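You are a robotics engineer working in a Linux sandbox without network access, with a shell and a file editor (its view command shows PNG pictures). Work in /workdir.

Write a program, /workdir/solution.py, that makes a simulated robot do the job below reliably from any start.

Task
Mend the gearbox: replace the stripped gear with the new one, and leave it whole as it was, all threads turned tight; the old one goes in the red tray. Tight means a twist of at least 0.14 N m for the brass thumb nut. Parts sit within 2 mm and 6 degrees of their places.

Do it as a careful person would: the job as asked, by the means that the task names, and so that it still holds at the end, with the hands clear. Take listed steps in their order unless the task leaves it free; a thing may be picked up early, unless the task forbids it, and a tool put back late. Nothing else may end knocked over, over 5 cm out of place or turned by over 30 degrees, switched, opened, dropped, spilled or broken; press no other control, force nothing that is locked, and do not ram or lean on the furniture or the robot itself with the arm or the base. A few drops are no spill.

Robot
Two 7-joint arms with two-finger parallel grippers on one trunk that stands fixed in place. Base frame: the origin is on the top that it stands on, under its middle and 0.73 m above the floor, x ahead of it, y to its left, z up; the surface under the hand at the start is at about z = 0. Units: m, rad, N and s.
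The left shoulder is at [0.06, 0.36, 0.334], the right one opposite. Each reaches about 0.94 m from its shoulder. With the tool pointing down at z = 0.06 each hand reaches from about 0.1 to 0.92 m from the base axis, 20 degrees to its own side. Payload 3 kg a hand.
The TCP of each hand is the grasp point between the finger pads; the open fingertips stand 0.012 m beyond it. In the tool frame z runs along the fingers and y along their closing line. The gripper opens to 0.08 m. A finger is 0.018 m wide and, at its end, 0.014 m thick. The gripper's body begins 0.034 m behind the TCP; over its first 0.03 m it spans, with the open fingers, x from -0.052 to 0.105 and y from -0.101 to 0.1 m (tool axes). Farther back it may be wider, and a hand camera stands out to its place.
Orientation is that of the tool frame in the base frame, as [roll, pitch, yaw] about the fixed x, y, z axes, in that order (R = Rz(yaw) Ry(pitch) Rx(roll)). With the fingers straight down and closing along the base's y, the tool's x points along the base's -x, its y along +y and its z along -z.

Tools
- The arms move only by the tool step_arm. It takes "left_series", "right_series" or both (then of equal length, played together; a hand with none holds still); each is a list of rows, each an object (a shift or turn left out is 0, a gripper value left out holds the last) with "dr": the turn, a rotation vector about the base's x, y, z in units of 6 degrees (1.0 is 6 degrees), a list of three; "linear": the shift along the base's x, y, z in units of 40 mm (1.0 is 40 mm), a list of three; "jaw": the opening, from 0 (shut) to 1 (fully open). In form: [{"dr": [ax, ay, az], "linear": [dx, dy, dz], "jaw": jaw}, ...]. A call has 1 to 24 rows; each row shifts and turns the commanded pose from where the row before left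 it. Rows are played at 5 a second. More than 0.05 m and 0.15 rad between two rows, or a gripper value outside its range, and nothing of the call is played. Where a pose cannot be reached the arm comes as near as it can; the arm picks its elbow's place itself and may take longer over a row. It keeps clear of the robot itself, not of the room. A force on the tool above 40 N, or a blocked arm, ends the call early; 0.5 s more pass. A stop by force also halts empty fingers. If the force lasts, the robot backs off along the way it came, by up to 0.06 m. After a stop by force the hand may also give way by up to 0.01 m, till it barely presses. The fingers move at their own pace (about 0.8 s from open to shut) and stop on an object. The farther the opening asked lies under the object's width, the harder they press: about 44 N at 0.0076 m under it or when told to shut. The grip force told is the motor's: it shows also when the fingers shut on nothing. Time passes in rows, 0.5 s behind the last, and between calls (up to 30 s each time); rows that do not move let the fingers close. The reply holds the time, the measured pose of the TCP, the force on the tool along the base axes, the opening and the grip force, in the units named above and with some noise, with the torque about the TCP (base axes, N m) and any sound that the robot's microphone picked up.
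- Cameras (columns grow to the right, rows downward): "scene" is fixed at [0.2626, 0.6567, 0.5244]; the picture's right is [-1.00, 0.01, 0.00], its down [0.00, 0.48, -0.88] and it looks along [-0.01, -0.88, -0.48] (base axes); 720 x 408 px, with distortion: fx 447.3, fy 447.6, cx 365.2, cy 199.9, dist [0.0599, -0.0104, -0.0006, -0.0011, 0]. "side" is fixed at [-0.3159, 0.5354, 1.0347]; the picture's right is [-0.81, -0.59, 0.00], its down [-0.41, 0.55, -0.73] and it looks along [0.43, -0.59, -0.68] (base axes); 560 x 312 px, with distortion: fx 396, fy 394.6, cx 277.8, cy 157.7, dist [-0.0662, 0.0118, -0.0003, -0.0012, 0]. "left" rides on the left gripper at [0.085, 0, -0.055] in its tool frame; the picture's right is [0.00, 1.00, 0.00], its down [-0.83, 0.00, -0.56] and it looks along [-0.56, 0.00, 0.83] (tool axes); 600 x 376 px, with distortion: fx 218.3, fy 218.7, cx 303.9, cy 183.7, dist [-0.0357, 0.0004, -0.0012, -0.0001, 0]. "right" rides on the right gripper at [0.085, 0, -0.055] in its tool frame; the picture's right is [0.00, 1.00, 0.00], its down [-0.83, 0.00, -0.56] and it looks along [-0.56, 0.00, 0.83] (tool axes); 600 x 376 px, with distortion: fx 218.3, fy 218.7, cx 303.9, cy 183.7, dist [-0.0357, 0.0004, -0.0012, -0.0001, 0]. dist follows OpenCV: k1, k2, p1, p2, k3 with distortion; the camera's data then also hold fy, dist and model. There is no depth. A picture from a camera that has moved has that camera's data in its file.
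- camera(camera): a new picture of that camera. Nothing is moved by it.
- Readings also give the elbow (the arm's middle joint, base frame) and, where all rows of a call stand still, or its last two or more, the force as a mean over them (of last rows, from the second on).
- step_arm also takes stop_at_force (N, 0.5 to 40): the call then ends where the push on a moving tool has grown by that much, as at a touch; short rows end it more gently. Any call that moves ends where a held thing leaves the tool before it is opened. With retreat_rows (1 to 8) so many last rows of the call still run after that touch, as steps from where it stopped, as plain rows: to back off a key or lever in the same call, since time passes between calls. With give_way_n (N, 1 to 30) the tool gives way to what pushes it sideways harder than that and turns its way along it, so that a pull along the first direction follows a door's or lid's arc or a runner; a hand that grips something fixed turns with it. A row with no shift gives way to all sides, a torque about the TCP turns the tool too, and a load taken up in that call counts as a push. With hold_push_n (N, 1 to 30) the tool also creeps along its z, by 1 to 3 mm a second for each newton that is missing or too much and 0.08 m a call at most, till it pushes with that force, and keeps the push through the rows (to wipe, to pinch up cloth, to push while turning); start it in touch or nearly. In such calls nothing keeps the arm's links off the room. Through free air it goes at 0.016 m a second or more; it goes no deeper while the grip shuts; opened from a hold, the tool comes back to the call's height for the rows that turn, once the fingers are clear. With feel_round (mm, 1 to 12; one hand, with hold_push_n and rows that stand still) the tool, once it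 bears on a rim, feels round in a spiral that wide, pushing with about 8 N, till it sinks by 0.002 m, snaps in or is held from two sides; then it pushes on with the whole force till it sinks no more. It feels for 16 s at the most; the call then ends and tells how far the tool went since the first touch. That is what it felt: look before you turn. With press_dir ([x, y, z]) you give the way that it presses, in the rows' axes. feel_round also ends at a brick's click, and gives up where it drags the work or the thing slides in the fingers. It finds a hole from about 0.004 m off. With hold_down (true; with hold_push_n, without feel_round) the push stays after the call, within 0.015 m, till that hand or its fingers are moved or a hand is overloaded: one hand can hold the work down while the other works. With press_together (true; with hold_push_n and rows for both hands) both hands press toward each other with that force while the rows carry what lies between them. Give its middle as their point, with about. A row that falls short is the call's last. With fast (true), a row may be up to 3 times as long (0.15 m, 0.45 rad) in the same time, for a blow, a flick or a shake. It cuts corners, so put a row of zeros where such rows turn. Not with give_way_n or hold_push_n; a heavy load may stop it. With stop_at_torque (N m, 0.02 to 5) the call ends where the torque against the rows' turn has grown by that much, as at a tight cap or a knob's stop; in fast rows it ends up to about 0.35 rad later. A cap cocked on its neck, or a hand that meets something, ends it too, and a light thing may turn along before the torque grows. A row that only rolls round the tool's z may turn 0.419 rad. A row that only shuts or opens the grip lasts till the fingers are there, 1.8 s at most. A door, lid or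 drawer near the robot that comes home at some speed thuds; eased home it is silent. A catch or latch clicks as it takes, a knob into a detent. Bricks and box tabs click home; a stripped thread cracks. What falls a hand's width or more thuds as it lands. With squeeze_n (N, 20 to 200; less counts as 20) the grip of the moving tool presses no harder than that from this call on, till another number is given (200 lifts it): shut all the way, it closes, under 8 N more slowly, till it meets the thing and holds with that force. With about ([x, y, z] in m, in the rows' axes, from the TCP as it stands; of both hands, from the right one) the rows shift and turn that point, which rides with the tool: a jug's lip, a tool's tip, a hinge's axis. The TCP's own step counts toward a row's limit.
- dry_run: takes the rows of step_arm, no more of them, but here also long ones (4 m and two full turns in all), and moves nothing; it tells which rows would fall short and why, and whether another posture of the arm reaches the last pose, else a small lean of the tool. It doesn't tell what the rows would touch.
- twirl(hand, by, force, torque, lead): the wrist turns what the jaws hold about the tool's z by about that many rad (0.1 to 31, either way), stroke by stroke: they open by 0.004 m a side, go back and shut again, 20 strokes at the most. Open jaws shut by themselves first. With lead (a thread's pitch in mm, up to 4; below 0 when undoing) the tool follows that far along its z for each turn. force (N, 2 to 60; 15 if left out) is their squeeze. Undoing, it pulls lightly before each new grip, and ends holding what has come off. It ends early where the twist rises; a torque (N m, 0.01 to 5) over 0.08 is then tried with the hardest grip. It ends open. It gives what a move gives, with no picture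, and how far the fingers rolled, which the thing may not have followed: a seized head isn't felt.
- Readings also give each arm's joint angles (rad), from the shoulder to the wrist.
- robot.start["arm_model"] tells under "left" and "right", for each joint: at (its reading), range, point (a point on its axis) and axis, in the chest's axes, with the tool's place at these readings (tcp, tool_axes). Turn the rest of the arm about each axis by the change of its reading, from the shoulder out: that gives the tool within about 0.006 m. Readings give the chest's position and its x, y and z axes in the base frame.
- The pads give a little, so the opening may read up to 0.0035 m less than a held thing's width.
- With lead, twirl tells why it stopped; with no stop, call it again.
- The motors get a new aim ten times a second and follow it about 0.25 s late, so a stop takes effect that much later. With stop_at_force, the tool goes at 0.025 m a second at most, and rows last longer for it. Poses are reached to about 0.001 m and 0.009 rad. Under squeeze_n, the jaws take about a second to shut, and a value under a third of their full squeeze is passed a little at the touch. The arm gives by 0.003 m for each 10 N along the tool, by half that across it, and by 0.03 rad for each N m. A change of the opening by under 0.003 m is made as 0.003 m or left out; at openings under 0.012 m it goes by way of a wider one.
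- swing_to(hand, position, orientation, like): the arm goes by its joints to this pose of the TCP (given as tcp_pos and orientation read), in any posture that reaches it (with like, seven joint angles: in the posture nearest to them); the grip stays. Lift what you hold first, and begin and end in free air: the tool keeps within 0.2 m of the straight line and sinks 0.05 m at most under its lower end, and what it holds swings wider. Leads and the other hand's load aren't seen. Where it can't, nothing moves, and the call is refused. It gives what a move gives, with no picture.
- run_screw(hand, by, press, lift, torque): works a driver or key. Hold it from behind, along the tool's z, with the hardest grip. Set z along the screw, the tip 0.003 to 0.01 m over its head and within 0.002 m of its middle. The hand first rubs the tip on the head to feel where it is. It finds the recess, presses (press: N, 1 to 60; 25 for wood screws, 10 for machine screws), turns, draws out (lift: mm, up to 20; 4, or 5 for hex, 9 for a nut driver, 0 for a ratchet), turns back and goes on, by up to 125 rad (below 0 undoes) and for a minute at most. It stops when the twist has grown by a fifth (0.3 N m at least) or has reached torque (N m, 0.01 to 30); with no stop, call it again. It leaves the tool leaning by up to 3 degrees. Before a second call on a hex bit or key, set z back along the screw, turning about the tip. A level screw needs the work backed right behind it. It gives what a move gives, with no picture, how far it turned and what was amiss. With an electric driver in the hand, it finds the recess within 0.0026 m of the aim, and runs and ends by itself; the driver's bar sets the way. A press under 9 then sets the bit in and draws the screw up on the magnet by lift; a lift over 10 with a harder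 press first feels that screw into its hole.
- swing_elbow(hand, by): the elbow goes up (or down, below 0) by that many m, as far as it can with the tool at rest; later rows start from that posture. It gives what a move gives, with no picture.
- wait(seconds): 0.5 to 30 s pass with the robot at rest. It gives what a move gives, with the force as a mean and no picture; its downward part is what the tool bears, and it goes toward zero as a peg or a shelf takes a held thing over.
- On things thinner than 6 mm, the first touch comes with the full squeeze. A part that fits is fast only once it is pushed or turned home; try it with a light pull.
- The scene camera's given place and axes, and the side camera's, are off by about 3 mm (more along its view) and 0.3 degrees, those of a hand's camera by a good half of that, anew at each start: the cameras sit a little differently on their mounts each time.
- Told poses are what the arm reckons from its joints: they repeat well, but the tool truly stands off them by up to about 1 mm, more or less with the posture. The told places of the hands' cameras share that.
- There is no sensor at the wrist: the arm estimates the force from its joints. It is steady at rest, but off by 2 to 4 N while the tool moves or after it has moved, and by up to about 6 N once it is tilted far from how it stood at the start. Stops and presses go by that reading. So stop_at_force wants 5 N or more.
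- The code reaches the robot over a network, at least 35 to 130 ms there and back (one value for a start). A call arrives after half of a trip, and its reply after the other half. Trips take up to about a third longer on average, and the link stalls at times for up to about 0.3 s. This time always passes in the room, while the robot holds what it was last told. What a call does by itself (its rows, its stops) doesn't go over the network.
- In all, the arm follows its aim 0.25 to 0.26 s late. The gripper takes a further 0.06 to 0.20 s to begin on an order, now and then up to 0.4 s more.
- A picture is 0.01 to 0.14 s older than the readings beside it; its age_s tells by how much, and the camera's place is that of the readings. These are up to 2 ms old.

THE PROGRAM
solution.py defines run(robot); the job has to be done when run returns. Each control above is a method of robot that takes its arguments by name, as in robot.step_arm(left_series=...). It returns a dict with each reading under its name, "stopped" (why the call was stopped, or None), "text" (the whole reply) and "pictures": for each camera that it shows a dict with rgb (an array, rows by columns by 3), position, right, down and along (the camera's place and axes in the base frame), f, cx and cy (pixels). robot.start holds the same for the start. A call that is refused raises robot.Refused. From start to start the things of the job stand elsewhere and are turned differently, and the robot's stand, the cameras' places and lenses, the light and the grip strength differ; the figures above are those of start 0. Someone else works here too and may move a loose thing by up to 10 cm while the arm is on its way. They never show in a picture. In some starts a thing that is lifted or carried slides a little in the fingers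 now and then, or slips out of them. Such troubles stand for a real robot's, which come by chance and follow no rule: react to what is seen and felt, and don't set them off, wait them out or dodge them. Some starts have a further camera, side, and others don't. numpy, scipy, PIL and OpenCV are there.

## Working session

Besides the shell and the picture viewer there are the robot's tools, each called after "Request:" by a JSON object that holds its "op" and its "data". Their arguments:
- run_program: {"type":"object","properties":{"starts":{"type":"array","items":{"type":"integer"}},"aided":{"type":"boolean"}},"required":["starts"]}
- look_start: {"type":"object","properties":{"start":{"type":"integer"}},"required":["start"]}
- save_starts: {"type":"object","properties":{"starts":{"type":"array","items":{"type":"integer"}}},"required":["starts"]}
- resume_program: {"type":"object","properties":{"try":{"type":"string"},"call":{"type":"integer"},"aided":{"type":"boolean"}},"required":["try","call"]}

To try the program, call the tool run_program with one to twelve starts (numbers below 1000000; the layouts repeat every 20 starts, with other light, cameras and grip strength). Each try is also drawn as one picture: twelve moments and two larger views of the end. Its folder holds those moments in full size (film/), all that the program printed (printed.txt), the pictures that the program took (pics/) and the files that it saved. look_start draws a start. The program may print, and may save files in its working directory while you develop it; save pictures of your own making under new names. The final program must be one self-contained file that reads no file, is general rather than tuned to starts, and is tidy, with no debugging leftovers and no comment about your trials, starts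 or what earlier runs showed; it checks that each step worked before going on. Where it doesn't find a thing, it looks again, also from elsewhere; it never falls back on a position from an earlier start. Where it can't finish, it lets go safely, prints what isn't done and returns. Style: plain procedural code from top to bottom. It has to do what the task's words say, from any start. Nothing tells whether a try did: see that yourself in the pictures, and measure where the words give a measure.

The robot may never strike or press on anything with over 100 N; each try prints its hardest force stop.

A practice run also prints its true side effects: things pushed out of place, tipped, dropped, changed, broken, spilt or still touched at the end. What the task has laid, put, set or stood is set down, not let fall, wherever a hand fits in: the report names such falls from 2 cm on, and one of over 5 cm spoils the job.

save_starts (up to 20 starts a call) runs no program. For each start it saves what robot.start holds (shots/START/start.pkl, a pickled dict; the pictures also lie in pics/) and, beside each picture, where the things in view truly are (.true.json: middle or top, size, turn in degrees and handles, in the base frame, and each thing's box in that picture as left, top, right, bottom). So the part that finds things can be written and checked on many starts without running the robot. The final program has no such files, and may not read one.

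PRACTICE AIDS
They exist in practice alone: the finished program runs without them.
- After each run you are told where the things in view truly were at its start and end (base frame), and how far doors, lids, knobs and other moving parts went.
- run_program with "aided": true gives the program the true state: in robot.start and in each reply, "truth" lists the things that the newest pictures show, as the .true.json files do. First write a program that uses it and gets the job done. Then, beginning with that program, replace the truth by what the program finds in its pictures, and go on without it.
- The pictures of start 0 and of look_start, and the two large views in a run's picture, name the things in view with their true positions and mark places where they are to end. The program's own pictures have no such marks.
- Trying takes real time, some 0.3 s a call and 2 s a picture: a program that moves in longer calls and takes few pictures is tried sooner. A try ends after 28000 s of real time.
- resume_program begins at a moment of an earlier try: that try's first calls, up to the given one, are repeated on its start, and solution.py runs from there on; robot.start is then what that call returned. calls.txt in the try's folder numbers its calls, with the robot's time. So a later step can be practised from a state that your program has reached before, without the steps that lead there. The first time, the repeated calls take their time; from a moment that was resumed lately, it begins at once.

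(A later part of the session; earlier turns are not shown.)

```bash
cd /workdir && wc -l src/*.py && cat mk.sh && cat src/a_shapes.py
```

```text
  210 src/a_shapes.py
  356 src/b_sight.py
  285 src/c_motion.py
  752 src/d_job.py
   33 src/y_toss.py
   86 src/z_debug.py
 1722 total
#!/bin/bash
cd /workdir; cat src/a_shapes.py src/b_sight.py src/c_motion.py src/d_job.py > solution.py
for f in "$@"; do cat src/$f.py >> solution.py; done
python3 -c "import runpy; runpy.run_path('solution.py')" && wc -l solution.py
"""Mends the gearbox: knob, nuts and lid come off, the gears are swapped, and all goes back on.

Things are found by colour and then measured by fitting their outlines to the edges in the pictures
of the hand cameras. Places are 4x4 frames in metres; the sizes of shapes are given in millimetres.
"""
from types import SimpleNamespace

import cv2
import numpy as np
from scipy.ndimage import distance_transform_edt, uniform_filter1d
from scipy.spatial.transform import Rotation

MM = 0.001
UP = np.array([0.0, 0.0, 1.0])
DOWN = np.diag([-1.0, 1.0, -1.0])

# What the program knows as it goes along; filled in by run().
S = SimpleNamespace()


class Setback(Exception):
    """A step did not work out."""


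# ---------------------------------------------------------------- frames

def turn(vector):
    return Rotation.from_rotvec(vector).as_matrix()


def frame(at=(0, 0, 0), rotation=np.eye(3)):
    T = np.eye(4)
    T[:3, :3], T[:3, 3] = rotation, at
    return T


def apply(T, points):
    return np.asarray(points) @ T[:3, :3].T + T[:3, 3]


def apply_each(frames, points):
    return np.einsum("nij,pj->npi", frames[:, :3, :3], points) + frames[:, None, :3, 3]


def raised(T, height):
    return frame(height * UP) @ T


def nudged(T, step, axes=np.eye(3)):
    """T shifted by step[:3] and turned about its own origin by step[3:], along the given axes."""
    return frame(T[:3, 3] + axes @ step[:3], turn(axes @ step[3:]) @ T[:3, :3])


def unit(v):
    return v / np.maximum(np.linalg.norm(v, axis=-1, keepdims=True), 1e-12)


def wrap(angle):
    return (angle + np.pi) % (2 * np.pi) - np.pi


def heading(rotation):
    """The part of a rotation that is about the vertical."""
    _, _, z, w = Rotation.from_matrix(rotation).as_quat()
    return wrap(2 * np.arctan2(z, w))


def tilt_of(T):
    return np.arccos(np.clip(T[2, 2], -1, 1))


def tool_at(at, yaw, lean=0.0):
    """A tool pose with the fingers down; a lean above 0 lifts the camera's side."""
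    return frame(at, turn(yaw * UP) @ turn([0, lean, 0]) @ DOWN)


# ---------------------------------------------------------------- shapes

def ring(radius, sides=32, at=(0, 0)):
    angles = np.arange(sides) * 2 * np.pi / sides
    return np.column_stack([np.cos(angles), np.sin(angles)]) * radius + at


def oblong(x0, x1, y0, y1, radius=0):
    if not radius:
        return np.array([[x1, y1], [x0, y1], [x0, y0], [x1, y0]], float)
    centres = oblong(x0 + radius, x1 - radius, y0 + radius, y1 - radius)
    return np.array([centre + radius * np.array([np.cos(a), np.sin(a)])
                     for k, centre in enumerate(centres)
                     for a in (k + np.linspace(0, 1, 5)) * np.pi / 2])


def lug(centre, degrees, length):
    angles = np.linspace(-np.pi / 2, np.pi / 2, 11)
    points = np.vstack([8 * np.column_stack([np.cos(angles), np.sin(angles)]),
                        [[-length, 8], [-length, -8]]])
    return points @ turn(np.radians(degrees) * UP)[:2, :2].T + centre


def solid(low, z0, z1, high=None, rims=("sharp", "sharp"), sides=True):
    """A convex prism with points along its edges.

    A "sharp" rim shows wherever it faces the camera, a "round" one only as a silhouette, and None
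    not at all. An edge point holds its place, its direction, the normals of its two faces, a place
    just outside the solid, and whether it is sharp.
    """
    A = np.column_stack([low, np.full(len(low), z0)]) * MM
    B = np.column_stack([low if high is None else high, np.full(len(low), z1)]) * MM
    A2, B2 = np.roll(A, -1, 0), np.roll(B, -1, 0)
    normals = unit(np.cross(A2 - A, B - A))
    edges = []
    for k, normal in enumerate(normals):
        for a, b, other, style, inward in ((A[k], A2[k], -UP, rims[0], UP),
                                           (B[k], B2[k], UP, rims[1], -UP),
                                           (A[k], B[k], normals[k - 1], sides and "sharp", 0 * UP)):
            count = max(1, round(np.linalg.norm(b - a) / 0.002)) if style else 0
            for share in np.arange(count) + 0.5:
                p = a + share / count * (b - a)
                edges.append([*p, *unit(b - a), *normal, *other,
                              *(p + 0.0003 * normal + 0.0002 * inward),
                              style == "sharp" and normal @ other < 0.8])
    return SimpleNamespace(normals=np.vstack([normals, UP, -UP]), corners=np.vstack([A, B]),
                           offsets=np.r_[(normals * A).sum(1), z1 * MM, -z0 * MM],
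                           edges=np.array(edges).reshape(-1, 16))


def bulk(low, z0, z1, high=None):
    """A solid that only hides things and stands in the way."""
    return solid(low, z0, z1, high, rims=(None, None), sides=False)


def hole(radius, z, at=(0, 0), facing=1):
    """The rim of a hole in a level face."""
    A = np.column_stack([ring(radius, 12, at), np.full(12, z)]) * MM
    B = np.roll(A, -1, 0)
    middle, face = (A + B) / 2, np.tile(facing * UP, (12, 1))
    edges = np.column_stack([middle, unit(B - A), face, face, middle + 0.0002 * face, np.ones(12)])
    return SimpleNamespace(normals=UP[None], corners=A, offsets=np.array([-1.0]), edges=edges)


def fingers(opening):
    half = opening / MM / 2
    shape = []
    for side in (1, -1):
        tip, low, high = (oblong(-x, x, *sorted((side * (half + a), side * (half + b))))
                          for x, a, b in ((10, -0.5, 16), (12, 8, 42), (10.5, 1, 18)))
        shape += [bulk(tip, -9, 13), bulk(low, -40, -5, high)]
    return shape


# The gearbox's frame lies under its spindle, level with the table, with y toward the motor.
BOARD = 0.009
PLANK = bulk(oblong(-86, 106, -336, 326), 0, 9)
STUDS = ((56, 12), (-36, -40))
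CASE = oblong(-20, 36, -36, 26, 5)
LUGS = [lug(STUDS[0], 0, 22), lug(STUDS[1], 201.8, 21.5)]
STAND = ([solid(oblong(-55, 70, -60, 140), 9, 15.7), solid(CASE, 43, 66)]
         + [solid(outline, 58.3, 66) for outline in LUGS]
         + [solid(ring(2.6, 12), 86, 99.4, rims=(None, "round"))]
         + [solid(ring(3, 12, at), 69, 78, rims=(None, "round")) for at in STUDS]
         + [bulk(oblong(-14, 46, 38, 56), 20, 88), bulk(oblong(-30, 62, 56, 140), 20, 100),
            bulk(oblong(4, 28, 60, 140), 100, 112), bulk(oblong(-40, 72, 140, 150), 9, 112),
            bulk(oblong(10, 22, 150, 190), 50, 65)])
LID = ([solid(outline, 0, 3) for outline in [CASE] + LUGS]
       + [solid(ring(12), 3, 21, rims=(None, "sharp")), hole(2.95, 21)]
       + [hole(3.4, 3, at) for at in STUDS])
NUT = [solid(ring(10.7), 4, 14), solid(ring(7, 24), 0, 3.9, rims=("sharp", None)),
       hole(3, 14), hole(3, 0, facing=-1)]
KNOB = [solid(ring(7.5), 0, 19, rims=("sharp", None)),
        solid(ring(10.5), 20, 24, rims=("round", "round"))]
GEAR = [solid(ring(13.9), 0, 11), solid(ring(6.95, 24), 11, 32, rims=(None, "sharp")),
        hole(2.65, 32), hole(2.65, 0, facing=-1)]

# Colours: the logarithms of red over green and of blue over green, and the spread of each.
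GREEN = ((-0.38, -0.90), (0.15, 0.40))
BRASS = ((0.24, -1.05), (0.15, 0.32))
BEIGE = ((-0.02, -0.13), (0.07, 0.16))
WHITE = ((-0.04, 0.06), (0.09, 0.13))
BROWN = ((0.57, -0.33), (0.14, 0.16))
BLUE = ((-0.34, 0.38), (0.20, 0.22))
RED = ((1.00, -0.02), (0.35, 0.40))


def part(shape, colour, seat, middle, size, grip, waist, entry, steady, lying):
    """A part's looks and handling, from millimetres and radians.

    seat: its place on the gearbox; middle, size: the centre and radius of its bulk; grip: the height
    of the TCP over its base in a square grip; waist: the height at which to take it at a slant;
    entry: how far above its seat it meets its pin; steady: the tilt from which it rights itself;
    lying: the tilts at which it comes to rest on its side.
    """
    return SimpleNamespace(shape=shape, colour=colour, seat=frame(np.array(seat) * MM),
                           middle=np.array(middle) * MM, size=size * MM, grip=grip * MM,
                           waist=waist * MM, entry=entry * MM, steady=steady, lying=lying,
                           corners=np.vstack([s.corners for s in shape]))


PARTS = {
    "knob": part(KNOB, GREEN, (0, 0, 91), (0, 0, 14), 11, 18, 19, 10.5, 0.3, [1.45]),
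    "first nut": part(NUT, BRASS, (*STUDS[0], 69), (0, 0, 8), 10, 14.5, 13, 9.5, 0.55, [0.82, 1.57]),
    "second nut": part(NUT, BRASS, (*STUDS[1], 69), (0, 0, 8), 10, 14.5, 13, 9.5, 0.55, [0.82, 1.57]),
    "lid": part(LID, BEIGE, (0, 0, 66), (7, -4, 5), 30, 20, 15, 16, 0.6, []),
    "old gear": part(GEAR, BROWN, (0, 0, 51), (0, 0, 11), 14, 31, 24, 50, 0.6, [1.57, 1.89]),
    "new gear": part(GEAR, WHITE, (0, 0, 51), (0, 0, 11), 14, 31, 24, 50, 0.6, [1.57, 1.89]),
}



def underside(name, T):
    return apply(T, PARTS[name].corners)[:, 2].min()
```

```bash
cd /workdir && cat src/c_motion.py
```

```text
# ---------------------------------------------------------------- moving

SIDE = {"left": 1, "right": -1}
SHOULDER = {hand: np.array([0.06, 0.36 * side]) for hand, side in SIDE.items()}
WRIST_RANGE = 2.7       # how far the hand may be turned from the middle of the wrist's range
NEAR = 0.31             # with its wrist nearer to its shoulder, an arm swings the elbow far out
FAR = 0.81              # with its wrist farther from its shoulder, an arm is stretched
PEDESTAL = 0.095        # how far a hand keeps from the axis on which an arm stands
SKYLINE = 0.135         # whatever is carried stays above this
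CENTRE = np.array([0.32, 0.0])      # a place that both arms reach at ease
GAPE = 0.038            # the opening with which the jaws come down round a part


def measured():
    rotation = Rotation.from_euler("xyz", S.reading[S.hand + "_orientation"]).as_matrix()
    return frame(S.reading[S.hand + "_tcp_pos"], rotation)


def opening():
    return S.reading[S.hand + "_gripper_width"]


def twist():
    return S.reading[S.hand + "_moment"][2]


def bearing(at):
    away = at[..., :2] - SHOULDER[S.hand]
    return np.arctan2(away[..., 1], away[..., 0])


def reach_to(at, hand):
    return np.linalg.norm(at[..., :2] - SHOULDER[hand], axis=-1)


def middle_yaw(at):
    """The yaw of the hand that puts the wrist in the middle of its range."""
    return bearing(at) - SIDE[S.hand] * np.pi / 4


def yaw_of(T):
    middle = middle_yaw(T[:3, 3])
    return middle + wrap(heading(T[:3, :3] @ DOWN) - middle)


def row(shift=(0, 0, 0), rotation=(0, 0, 0)):
    return {"linear": [float(v / 0.04) for v in shift],
            "dr": [float(v / np.radians(6)) for v in rotation]}


def jaw_row(width):
    return {**row(), "jaw": float(width / 0.08)}


def rows_between(A, B, step=0.045, angle=0.14):
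    """Rows from one tool pose to another, turning the way that the wrist allows."""
    yaws = np.array([yaw_of(A), yaw_of(B)])
    tilts = np.array([Rotation.from_matrix(turn(-yaw * UP) @ T[:3, :3] @ DOWN).as_rotvec()
                      for yaw, T in zip(yaws, (A, B))])
    shift, tilting = B[:3, 3] - A[:3, 3], np.linalg.norm(tilts[1] - tilts[0])
    if np.linalg.norm(shift) < 0.0015 and np.abs(tilts).max() < 1e-4:
        angle = max(angle, 0.415)
    count = int(max(np.linalg.norm(shift) / step, (abs(yaws[1] - yaws[0]) + tilting) / angle)) + 1
    rotations = [turn((1 - s, s) @ yaws * UP) @ turn((1 - s, s) @ tilts)
                 for s in np.linspace(0, 1, count + 1)]
    return [row(shift / count, Rotation.from_matrix(b @ a.T).as_rotvec())
            for a, b in zip(rotations, rotations[1:])]


def check_grip():
    """Raises a setback if the held part is no longer between the fingers."""
    if S.held and S.reading[S.hand + "_finger_force"] < 5:
        S.reading = S.robot.wait(seconds=1.5)
    if S.held and opening() < 0.008:
        name, S.held = S.held, None
        S.last[name] = np.r_[measured()[:2, 3], 0.02]
        raise Setback(f"the {name} slipped out of the fingers")


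def play(rows, **options):
    """Plays rows with the working hand. Returns whether a touch stopped them."""
    for first in range(0, len(rows), 24):
        series = rows[first:first + 24]
        S.reading = S.robot.step_arm(**{S.hand + "_series": series}, **options)
        for each in series:
            step = np.r_[np.multiply(each["linear"], 0.04), np.multiply(each["dr"], np.radians(6))]
            S.aim[S.hand] = nudged(S.aim[S.hand], step)
        stopped, S.cramped = S.reading["stopped"], "out of reach" in S.reading["text"]
        S.snapped |= "heard: snap" in S.reading["text"]
        if stopped or S.cramped:
            S.aim[S.hand] = measured()
        check_grip()
        if S.cramped:
            raise Setback("the arm cannot follow")
        if stopped:
            return True
    return False


def shift(by, **options):
    return play([row(by)], **options)


def glide(goal, step=0.045, **options):
    return play(rows_between(S.aim[S.hand], goal, step), **options)


def set_jaws(width, **options):
    play([jaw_row(width)], **options)


def hand_points(width):
    """Points on the outside of the hand, in the tool's frame: fingers, body, camera and wrist."""
    half = width / 2
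    blocks = [(0.010, -0.010, half, half + 0.015, 0.0125), (0.011, -0.011, half, half + 0.020, -0.008),
              (0.012, -0.012, half, half + 0.032, -0.020), (0.036, -0.036, 0, 0.103, -0.030),
              (0.036, -0.036, 0, 0.103, -0.100), (0.107, -0.054, 0, 0.032, -0.031),
              (0.107, -0.054, 0, 0.045, -0.090), (0.065, -0.065, 0, 0.065, -0.140)]
    return np.array([(x, side * y, z) for x0, x1, y0, y1, z in blocks for side in (1, -1)
                     for x in np.linspace(x0, x1, int(abs(x1 - x0) / 0.012) + 2)
                     for y in np.linspace(y0, y1, int((y1 - y0) / 0.012) + 2)])


def waypoints(start, goal):
    """The way from one pose to another, over everything that stands on the table."""
    points = hand_points(GAPE)
    if S.held:
        points = np.vstack([points, apply(S.grip, PARTS[S.held].corners)])
    safe = SKYLINE - min((points @ T[2, :3]).min() for T in (start, goal))
    return [start, raised(start, max(0, safe - start[2, 3])), raised(goal, max(0, safe - goal[2, 3])), goal]


def trust_reading():
    """In free air: keeps the reckoned aim from drifting away from where the hand is."""
    at = measured()[:3, 3]
    S.aim[S.hand] = frame(at + np.clip(S.aim[S.hand][:3, 3] - at, -0.0004, 0.0004), S.aim[S.hand][:3, :3])


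def swing(goal):
    """Goes by the joints to a pose in free air, so that the elbow ends on top. Returns whether it could."""
    angles, side, toward = S.reading[S.hand + "_joint angles"], SIDE[S.hand], bearing(goal[:3, 3])
    like = [-side * toward, angles[1], 0, angles[3], 0, angles[5], side * (yaw_of(goal) - toward)]
    try:
        S.reading = S.robot.swing_to(hand=S.hand, position=goal[:3, 3].tolist(), like=list(map(float, like)),
                                     orientation=Rotation.from_matrix(goal[:3, :3]).as_euler("xyz").tolist())
    except S.robot.Refused:
        return False
    S.aim[S.hand] = measured() if S.reading["stopped"] else goal
    check_grip()
    return not S.reading["stopped"]


def climb():
    """Rises well above all that stands on the table; a cramped arm slants toward the middle as it does."""
    top = raised(waypoints(S.aim[S.hand], S.aim[S.hand])[1], 0.03)
    top[:2, 3] += 0.02 * S.cramped * unit(CENTRE - top[:2, 3])
    if glide(top):
        raise Setback("the hand met something on its way up")
    return top


def straighten():
    """If the arm is cramped or its elbow has wandered to one side, swings the elbow back to the top."""
    if S.cramped or abs(S.reading[S.hand + "_joint angles"][2]) > 0.5:
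        top = climb()
        central = np.r_[CENTRE, max(top[2, 3], 0.2)]
        for goal in (tool_at(top[:3, 3], yaw_of(top)), tool_at(central, middle_yaw(central))):
            if glide(goal) or swing(goal):
                return


def travel(goal):
    """Takes the hand through free air to a pose, and feels its way on the last stretch down."""
    for _ in range(3):
        apart = np.abs(S.aim[S.hand] - goal)
        if apart[:2, 3].max() > 0.008 or apart[:3, :3].max() > 0.1:
            straighten()
            way = waypoints(S.aim[S.hand], goal)[:-1]
            legs = [rows_between(A, B) for A, B in zip(way, way[1:]) if not np.allclose(A, B, atol=1e-5)]
            if play([each for leg in legs for each in [row()] + leg][1:]):
                break
        if S.aim[S.hand][2, 3] > goal[2, 3] + 0.003:
            if glide(goal, 0.02, stop_at_force=15):
                glide(raised(S.aim[S.hand], 0.03), 0.02)
                break
        elif not np.allclose(S.aim[S.hand], goal, atol=1e-5):
            glide(goal)
        miss = np.abs(measured() - goal)
        if miss[:3, 3].max() < 0.003 and miss.max() < 0.03:
            trust_reading()
            return
        S.aim[S.hand] = measured()
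    raise Setback("the hand did not get where it was sent")


def in_reach(goal):
    """Whether the hand could travel to a pose and its arm follow."""
    way = waypoints(S.aim[S.hand], goal)
    rows = [each for A, B in zip(way, way[1:]) for each in rows_between(A, B, 0.2, 0.6)]
    try:
        return "fall short" not in S.robot.dry_run(**{S.hand + "_series": rows[:24]})["text"]
    except S.robot.Refused:
        return False


def settle(goal):
    """Works off what friction leaves of a move."""
    for _ in range(4):
        miss = goal[:3, 3] - measured()[:3, 3]
        if np.linalg.norm(miss[:2]) < 0.0007 and abs(miss[2]) < 0.0008:
            break
        shift(0.6 * miss)
    trust_reading()


def rest():
    """Takes the working hand over to its own side, and up out of the other one's way."""
    (x, y, z), side = climb()[:3, 3], SIDE[S.hand]
    glide(raised(S.aim[S.hand], max(0, 0.22 - z)))
    for at in ([max(x, 0.36), side * max(side * y, 0.1), max(z, 0.33)], [0.5, 0.36 * side, 0.56]):
        if not swing(tool_at(at, 0)):
            travel(tool_at(at, 0))


# ---------------------------------------------------------------- finding room

def height_map(but=None, reserved=()):
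    """How high things stand on each cell of the map."""
    heights = np.zeros(MAP.shape[:2], np.float32)
    bodies = [apply(T, body.corners) for shape, T in [([PLANK], S.board), *surroundings(but), *reserved]
              for body in shape]
    if S.tray is not None:
        bodies += [apply(S.tray, bulk(oblong(*wall), 9, 32).corners) for wall in
                   ((-61, -56, -51, 51), (56, 61, -51, 51), (-61, 61, -51, -46), (-61, 61, 46, 51))]
    for corners in sorted(bodies, key=lambda corners: corners[:, 2].max()):
        cells = np.round((corners[:, :2] - MAP[0, 0]) / CELL).astype(np.int32)
        cv2.fillConvexPoly(heights, cv2.convexHull(cells[:, ::-1].copy()), float(corners[:, 2].max()))
    return heights


def on_map(values, points):
    cells = np.round((points[..., :2] - MAP[0, 0]) / CELL).astype(int)
    return values[np.clip(cells[..., 0], 0, len(values) - 1), np.clip(cells[..., 1], 0, values.shape[1] - 1)]


def roominess(heights, poses):
    """For each tool pose: 0 where the hand would touch something, 1 if it is tight, up to 3 if free."""
    points, room = apply_each(poses, hand_points(GAPE)), 0
    for margin in (0.003, 0.008, 0.016):
        disc = cv2.getStructuringElement(cv2.MORPH_ELLIPSE, (2 * round(margin / CELL) + 1,) * 2)
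        leaflet = np.minimum((points[..., 0] + margin - S.back) / 0.73, 0.27)
        floor = np.maximum(on_map(cv2.dilate(heights, disc), points), leaflet)
        room = room + (points[..., 2] > floor + 0.001).all(1)
    return room * np.all([reach_to(points, hand) > PEDESTAL for hand in SIDE], (0, 2))


def strain(poses):
    """What each of the tool poses costs the arm.

    The wrist is kept within its range, from the shoulder, and from leaning toward the shoulder so far
    that the forearm comes low.
    """
    at = poses[:, :3, 3]
    reach = reach_to(at - 0.2 * poses[:, :3, 2], S.hand)
    inward = reach - reach_to(at, S.hand)
    turned = abs(wrap(np.arctan2(-poses[:, 0, 1], poses[:, 1, 1]) - middle_yaw(at)))
    return np.where((reach < NEAR) | (reach > FAR) | (inward < -0.09) | (turned > WRIST_RANGE), np.inf,
                    8 * np.maximum(0, reach - 0.65) + 10 * np.maximum(0, inward))


def first_in_reach(options, costs):
    """The index of the cheapest of the tool poses that the hand can reach, or None."""
    straighten()
    costs = costs + strain(options)
    for _ in range(40):
        k = costs.argmin()
        if costs[k] == np.inf:
            break
        if in_reach(options[k]):
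            return k
        apart = np.abs(options - options[k])
        costs[(apart[:, :3, 3].max(1) < 0.035) & (apart.max((1, 2)) < 0.19)] = np.inf
    return None
```

```bash
cd /workdir && cat src/b_sight.py
```

```text
# ---------------------------------------------------------------- pictures

def look():
    """A picture by the working hand's camera. The hand's body, at its lower edge, counts as white."""
    picture = S.robot.camera(camera=S.hand)["pictures"][S.hand]
    axes = np.column_stack([picture["right"], picture["down"], picture["along"]])
    rgb = picture["rgb"].astype(np.float32)
    soft = cv2.GaussianBlur(rgb, (0, 0), 0.8) + 4
    tint = np.log(soft[..., [0, 2]] / soft[..., [1]])
    third = tint.shape[1] // 3
    S.whites[S.hand].append(np.median(tint[-14:-2, third:-third], axis=(0, 1)))
    return SimpleNamespace(
        light=cv2.GaussianBlur((rgb / 255) ** 1.5, (0, 0), 0.6),
        tint=np.maximum(tint - np.median(S.whites[S.hand], axis=0), -1.15), likeness={},
        camera=frame(picture["position"], Rotation.from_matrix(axes).as_matrix()),
        focal=np.array([picture["f"], picture["fy"]]), dist=picture["dist"],
        centre=np.array([picture["cx"], picture["cy"]]),
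        hand=S.hand, tool=measured(), fingers=fingers(opening()))


def eye(view):
    """The camera's frame, corrected for how it sits on its mount."""
    return nudged(view.camera, S.mount[view.hand], view.camera[:3, :3])


def project(view, points):
    q = apply(np.linalg.inv(eye(view)), points)
    depth = np.maximum(q[..., 2], 1e-3)
    x, y = q[..., 0] / depth, q[..., 1] / depth
    k1, k2, p1, p2, k3 = view.dist
    r2 = np.minimum(x * x + y * y, 4.0)
    scale = 1 + r2 * (k1 + r2 * (k2 + r2 * k3))
    return np.stack([x * scale + 2 * p1 * x * y + p2 * (r2 + 2 * x * x),
                     y * scale + 2 * p2 * x * y + p1 * (r2 + 2 * y * y)], -1) * view.focal + view.centre


def in_picture(view, pixels):
    """Whether pixels lie in the picture and above the strip that shows the hand's own body."""
    height, width = view.tint.shape[:2]
    return ((pixels > 5) & (pixels < (width - 6, 0.87 * height))).all(-1)


def hides(body, T, points, origin):
    """Which points a solid at T hides from the origin."""
    inverse = np.linalg.inv(T)
    a = apply(inverse, points) @ body.normals.T - body.offsets
    b = body.normals @ apply(inverse, origin) - body.offsets
    share = a / np.where(a == b, 1, a - b)
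    enter = np.where((a > 0) & (b <= 0), share, 0).max(1)
    leave = np.where((a <= 0) & (b > 0), share, 1).min(1)
    return ~((a > 0) & (b > 0)).any(1) & (enter < leave)


# ---------------------------------------------------------------- fitting outlines

def outline(view, pieces, blockers):
    """The points of the pieces' edges that show in a view, and their normals in the picture.

    A piece is a pair of a shape and its frame. Blockers are pieces that only hide.
    """
    origin = eye(view)[:3, 3]
    bodies = [(body, T) for shape, T in pieces for body in shape]
    found = []
    for owner, (body, T) in enumerate(bodies):
        sight = apply(np.linalg.inv(T), origin) - body.edges[:, :3]
        first, second = ((sight * body.edges[:, k:k + 3]).sum(1) > 0 for k in (6, 9))
        edges = body.edges[(first != second) | (first & (body.edges[:, 15] > 0))]
        found.append(np.column_stack([apply(T, edges[:, :3]), edges[:, 3:6] @ T[:3, :3].T,
                                      apply(T, edges[:, 12:15]), np.full(len(edges), owner)]))
    found = np.vstack(found)
    found = found[in_picture(view, project(view, found[:, :3]))]
    bodies += [(body, T) for shape, T in [*blockers, (view.fingers, view.tool)] for body in shape]
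    for owner, (body, T) in enumerate(bodies):
        found = found[~hides(body, T, found[:, 6:9], origin) | (found[:, 9] == owner)]
    points = found[:, :3]
    along = unit(project(view, points + 1e-4 * found[:, 3:6]) - project(view, points))
    return points, np.column_stack([-along[:, 1], along[:, 0]])


def contrast(change):
    red, green, blue = np.moveaxis(change, -1, 0)
    return np.sqrt(change.mean(-1) ** 2 + 4 * (red - green) ** 2 + 2.25 * (blue - green) ** 2) / 1.5


def nearest_edges(view, pixels, normals, reach):
    """For each pixel, how far along its normal the likeliest edge lies, and how clear that is."""
    steps = np.arange(-reach - 3, reach + 3.01, 0.5)
    profile = 0
    for aside in (-1, 0, 1):
        starts = pixels + aside * normals[:, ::-1] * (1, -1)
        at = (starts[:, None] + steps[:, None] * normals[:, None]).astype(np.float32)
        profile = profile + cv2.remap(view.light, at[..., 0], at[..., 1], cv2.INTER_CUBIC,
                                      borderMode=cv2.BORDER_REPLICATE) / 3
    level = uniform_filter1d(profile, 15, axis=1, mode="nearest")[:, 1:-1] + 0.01
    change, steps, each = profile[:, 2:] - profile[:, :-2], steps[1:-1], np.arange(len(pixels))
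    size = contrast(change / level)
    inner = size[:, 4:-4]
    peak = (inner >= size[:, 3:-5]) & (inner > size[:, 5:-3])
    k = np.argmax(peak * np.sqrt(inner) * np.exp(-0.85 * (steps[4:-4] / reach) ** 2), 1) + 4
    found = peak[each, k - 4]
    size = contrast(change / level[each, k][:, None])
    k += np.argmax([size[each, k + j] for j in range(-2, 3)], 0) - 2
    before, top, after = size[each, k - 1], size[each, k], size[each, k + 1]
    fine = np.clip(0.25 * (before - after) / np.minimum(before - 2 * top + after, -1e-9), -0.5, 0.5)
    return found * (steps[k] + fine), found * np.clip((top - 0.02) / 0.08, 0, 1)


def locate(views, pieces, T, spread, blockers=(), axes=np.eye(3), reaches=(6, 4, 3, 2, 2),
           calibrate=False):
    """Fits pieces that ride on the frame T to the edges in the views.

    spread tells how far T may be off, in shift and turn along the axes. With calibrate the camera's
    seat on the hand is fitted too. Returns the better T and the share of the outline that was found.
    """
    hand = views[0].hand
    spread = np.maximum([*spread, *([0.002] * 3 + [0.004] * 3 if calibrate else [])], 1e-7)
    x = np.zeros(len(spread))

    def place(x):
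        if calibrate:
            S.mount[hand] = x[6:]
        return nudged(T, x[:6], axes)

    def misses(x):
        now = place(x)
        return np.concatenate([(project(view, apply(now, points)) * normals).sum(1) - target
                               for view, points, normals, target in seen])

    for reach in reaches:
        now, seen, trust = place(x), [], []
        for view in views:
            points, normals = outline(view, [(shape, now @ at) for shape, at in pieces], blockers)
            if len(points):
                pixels = project(view, points)
                offsets, clarity = nearest_edges(view, pixels, normals, reach)
                seen.append((view, apply(np.linalg.inv(now), points), normals,
                             (pixels * normals).sum(1) + offsets))
                trust += list(clarity)
        if len(trust) < 12:
            return T, 0.0
        miss, step = misses(x), 0 * x
        slopes = np.column_stack([(misses(x + 1e-6 * e) - miss) / 1e-6 for e in np.eye(len(x))])
        for power in (1, 1, 2, 2, 2, 2):
            weighted = slopes.T * (trust / (1 + (4 * (miss + slopes @ step) / reach) ** 2) ** power)
            step = np.linalg.solve(weighted @ slopes + np.diag(spread ** -2),
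                                   -weighted @ miss - x / spread ** 2)
        x = x + step
    return place(x), np.mean(trust * (np.abs(miss + slopes @ step) < 0.8))


def gearbox(but=None):
    """The pieces of the gearbox as it now stands, in its own frame."""
    return [(STAND, frame())] + [(PARTS[name].shape, raised(PARTS[name].seat, height))
                                 for name, height in S.fitted.items() if name != but]


def surroundings(but=None):
    """The pieces of all that is known to stand about."""
    return ([(shape, S.box @ at) for shape, at in gearbox(but)]
            + [(PARTS[name].shape, T) for name, T in S.loose.items() if name != but])


def in_hand(view):
    return [(PARTS[S.held].shape, view.tool @ S.grip)] if S.held else []


def locate_part(views, name, T, spread, **options):
    blockers = surroundings(name) + (in_hand(views[0]) if name != S.held else [])
    return locate(views, [(PARTS[name].shape, frame())], T, spread, blockers, **options)


# ---------------------------------------------------------------- finding by colour

# A map of the table as seen from above.
CELL = 0.002
MAP = np.stack(np.meshgrid(np.arange(0.0, 0.66, CELL), np.arange(-0.7, 0.7, CELL), indexing="ij"), -1)


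def likeness(view, colour):
    if colour not in view.likeness:
        distance = (((view.tint - colour[0]) / colour[1]) ** 2).sum(-1)
        view.likeness[colour] = np.exp(-0.5 * distance).astype(np.float32)
    return view.likeness[colour]


def within(points, x0, x1, y0, y1):
    return ((points > (x0 * MM, y0 * MM)) & (points < (x1 * MM, y1 * MM))).all(-1)


def plate_pattern(points):
    """Where the stand's plate shows, and where it must not."""
    plate = within(points, -55, 70, -60, 140)
    covered = within(points, -22, 38, -38, 140) | within(points, -30, 62, 45, 140)
    return plate & ~covered, covered | (within(points, -70, 85, -75, 130) & ~plate)


def tray_pattern(points):
    tray = within(points, -60, 60, -50, 50)
    return tray, within(points, -80, 80, -70, 70) & ~tray


def find_pattern(views, colour, height, pattern):
    """The likeliest places of a level pattern of one colour: (score, frame), best first."""
    points = np.dstack([MAP, np.full(MAP.shape[:2], height)])
    total, count = 0, 0
    for view in views:
        pixels = project(view, points).astype(np.float32)
        shown = in_picture(view, pixels)
        total = total + shown * cv2.remap(likeness(view, colour), pixels, None, cv2.INTER_LINEAR)
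        count = count + shown
    plan = (total / np.maximum(count, 1)).astype(np.float32)
    grid = (np.moveaxis(np.mgrid[-85:86, -85:86], 0, -1)) * CELL
    rotations = [turn(yaw * UP) for yaw in np.radians(np.arange(0, 360, 6))]
    scores = []
    for rotation in rotations:
        inside, outside = pattern(grid @ rotation[:2, :2])
        kernel = (inside / inside.sum() - outside / outside.sum()).astype(np.float32)
        scores.append(cv2.filter2D(plan, -1, kernel, borderType=cv2.BORDER_CONSTANT))
    score, which, places = np.max(scores, 0), np.argmax(scores, 0), []
    for _ in range(12):
        best = np.unravel_index(score.argmax(), score.shape)
        places.append((score[best], frame([*MAP[best], 0], rotations[which[best]])))
        score[np.linalg.norm(MAP - MAP[best], axis=-1) < 0.035] = 0
    return places


def on_twin(name, points):
    """Which points lie on another part of the same colour, whose place is known."""
    known = {**S.loose, **{other: seat_of(other) for other in S.fitted}}
    taken = np.zeros(points.shape[:-1], bool)
    for other, T in known.items():
        if other != name and PARTS[other].colour == PARTS[name].colour:
            taken |= np.linalg.norm(points - apply(T, PARTS[other].middle), axis=-1) < 0.016
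    return taken


def blobs(views, name, around=None):
    """Places where at least two views show a patch of the part's colour and size, best first."""
    part = PARTS[name]
    places = MAP[::2, ::2].reshape(-1, 2)
    if around is not None:
        places = places[np.linalg.norm(places - around[:2], axis=1) < 0.11]
    points = np.vstack([np.column_stack([places, np.full(len(places), z)])
                        for z in np.arange(0.008, 0.125, 0.008)])
    scores = []
    for view in views:
        sums = cv2.integral(likeness(view, part.colour))
        pixels = project(view, points)
        radius = part.size * view.focal[0] / np.linalg.norm(points - view.camera[:3, 3], axis=1)
        patches = []
        for share in (0.7, 1.4, 2.2):
            (x0, y0), (x1, y1) = (np.clip(np.round(pixels + 0.5 + side * share * radius[:, None]), 0,
                                          view.tint.shape[1::-1]).astype(int).T for side in (-1, 1))
            patches.append((sums[y1, x1] + sums[y0, x0] - sums[y0, x1] - sums[y1, x0],
                            (x1 - x0) * (y1 - y0)))
        (core, core_area), (near, near_area), (wide, wide_area) = patches
        score = core / np.maximum(core_area, 1) - 1.5 * (wide - near) / np.maximum(wide_area - near_area, 1)
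        scores.append(score * in_picture(view, pixels))
    score = np.sort(scores, 0)[-2:].mean(0) + np.sort(scores, 0)[-2]
    score *= np.where(points[:, 0] < S.back, 1, 0.5) * np.where(points[:, 2] < 0.036, 1, 0.7)
    score[on_twin(name, points)] = 0
    found = []
    while len(found) < 5 and score.max() > 0.3:
        found.append(points[score.argmax()])
        score[np.linalg.norm(points[:, :2] - found[-1][:2], axis=1) < 2 * part.size] = 0
    return found


def silhouette(view, name, T):
    """The pixels that a part at T covers, and those in a band round it."""
    mask = np.zeros(view.tint.shape[:2], np.uint8)
    for body in PARTS[name].shape:
        pixels = np.clip(project(view, apply(T, body.corners)), -1000, 2000)
        cv2.fillConvexPoly(mask, cv2.convexHull((16 * pixels).astype(np.int32)), 1, shift=4)
    return mask, cv2.dilate(mask, np.ones((13, 13), np.uint8)) - mask


def coverage(views, name, T):
    """How well the part's colour fills its silhouette at T, and only that."""
    shares = []
    for view in views:
        like, (mask, band) = likeness(view, PARTS[name].colour), silhouette(view, name, T)
        if mask.any() and band.any():
            inside, outside = like[mask > 0], like[band > 0]
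            low = np.median(outside)
            inside, outside = (np.clip((each - low) / max(np.median(inside) - low, 0.4), 0, 1)
                               for each in (inside, outside))
            shares.append(inside.sum() / (len(inside) + outside.sum()))
    return sum(shares) / len(views)


def align(views, name, T):
    """Shifts T to where the part's silhouette best stands out in its colour. Returns it and a score."""
    shifts = np.mgrid[-8:9, -8:9, -8:9].reshape(3, -1).T * 0.002
    middle, score = apply(T, PARTS[name].middle), np.zeros(len(shifts))
    for view in views:
        mask, band = silhouette(view, name, T)
        if mask.any() and band.any():
            x, y, width, height = cv2.boundingRect(mask + band)
            kernel = (mask / mask.sum() - band / band.sum())[y:y + height, x:x + width]
            response = cv2.filter2D(likeness(view, PARTS[name].colour), -1, kernel, anchor=(0, 0))
            pixels = project(view, middle + shifts) - project(view, middle) + (x, y)
            score += cv2.remap(response, pixels[None].astype(np.float32), None, cv2.INTER_LINEAR)[0]
    return frame(shifts[score.argmax()]) @ T, score.max()


def best_first(fits):
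    return sorted(fits, key=lambda fit: -fit[1])


def height_on_pin(name, T):
    """How far above its seat a part at T is, or None if it is not on its pin."""
    x, y, z = apply(np.linalg.inv(seat_of(name)), T[:3, 3])
    return z if np.hypot(x, y) < 0.0025 and -0.008 < z < PARTS[name].entry and tilt_of(T) < 0.12 else None


def recognise(views, name, centre):
    """Tries every way in which a part can lie about a centre. Returns the best pose and its merit."""
    part, heights = PARTS[name], height_map()
    yaws = [turn(yaw * UP) for yaw in np.radians(np.arange(0, 360, 12))]
    if name == "lid":
        kinds = [yaws]
    else:
        kinds = [[np.eye(3)], [turn([np.pi, 0, 0])]] + [yaws @ turn([0, tilt, 0]) for tilt in part.lying]
    guesses = []
    for kind in kinds:
        aligned = best_first(align(views, name, frame(centre - way @ part.middle, way)) for way in kind)
        guesses += [T for T, _ in aligned[:5]]
    for T in guesses[:2]:
        corners = apply(T, part.corners)
        guesses.append(raised(T, -(corners[:, 2] - on_map(heights, corners)).min()))
    if np.linalg.norm(centre[:2] - seat_of(name)[:2, 3]) < 2 * part.size:
        guesses += [raised(seat_of(name), height) for height in np.arange(0, part.entry, 0.004)]
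    fits = []
    for T in guesses:
        T, quality = locate_part(views, name, T, [0.003] * 3 + [0.06, 0.06, 0.1], reaches=(5, 4, 3, 3, 2, 2))
        corners, height = apply(T, part.corners), height_on_pin(name, T)
        if height is None:
            gap = (corners[:, 2] - on_map(heights, corners)).min()
            doubt = min(50 * abs(gap), 0.15 if gap > 0 else 0.25)
        else:
            doubt = 0.5 * (height < -0.0018)
        fits.append((T, quality + coverage(views, name, T) + 0.1 * (abs(T[2, 2]) > 0.98) - doubt))
    return best_first(fits)[0]


def sightings(views, name, around=None):
    """The poses in which the views may show a part, and their merits, best first."""
    fits = [recognise(views, name, centre) for centre in blobs(views, name, around)]
    return best_first(fit for fit in fits if not on_twin(name, apply(fit[0], PARTS[name].middle)))


def seat_of(name):
    return S.box @ PARTS[name].seat
```

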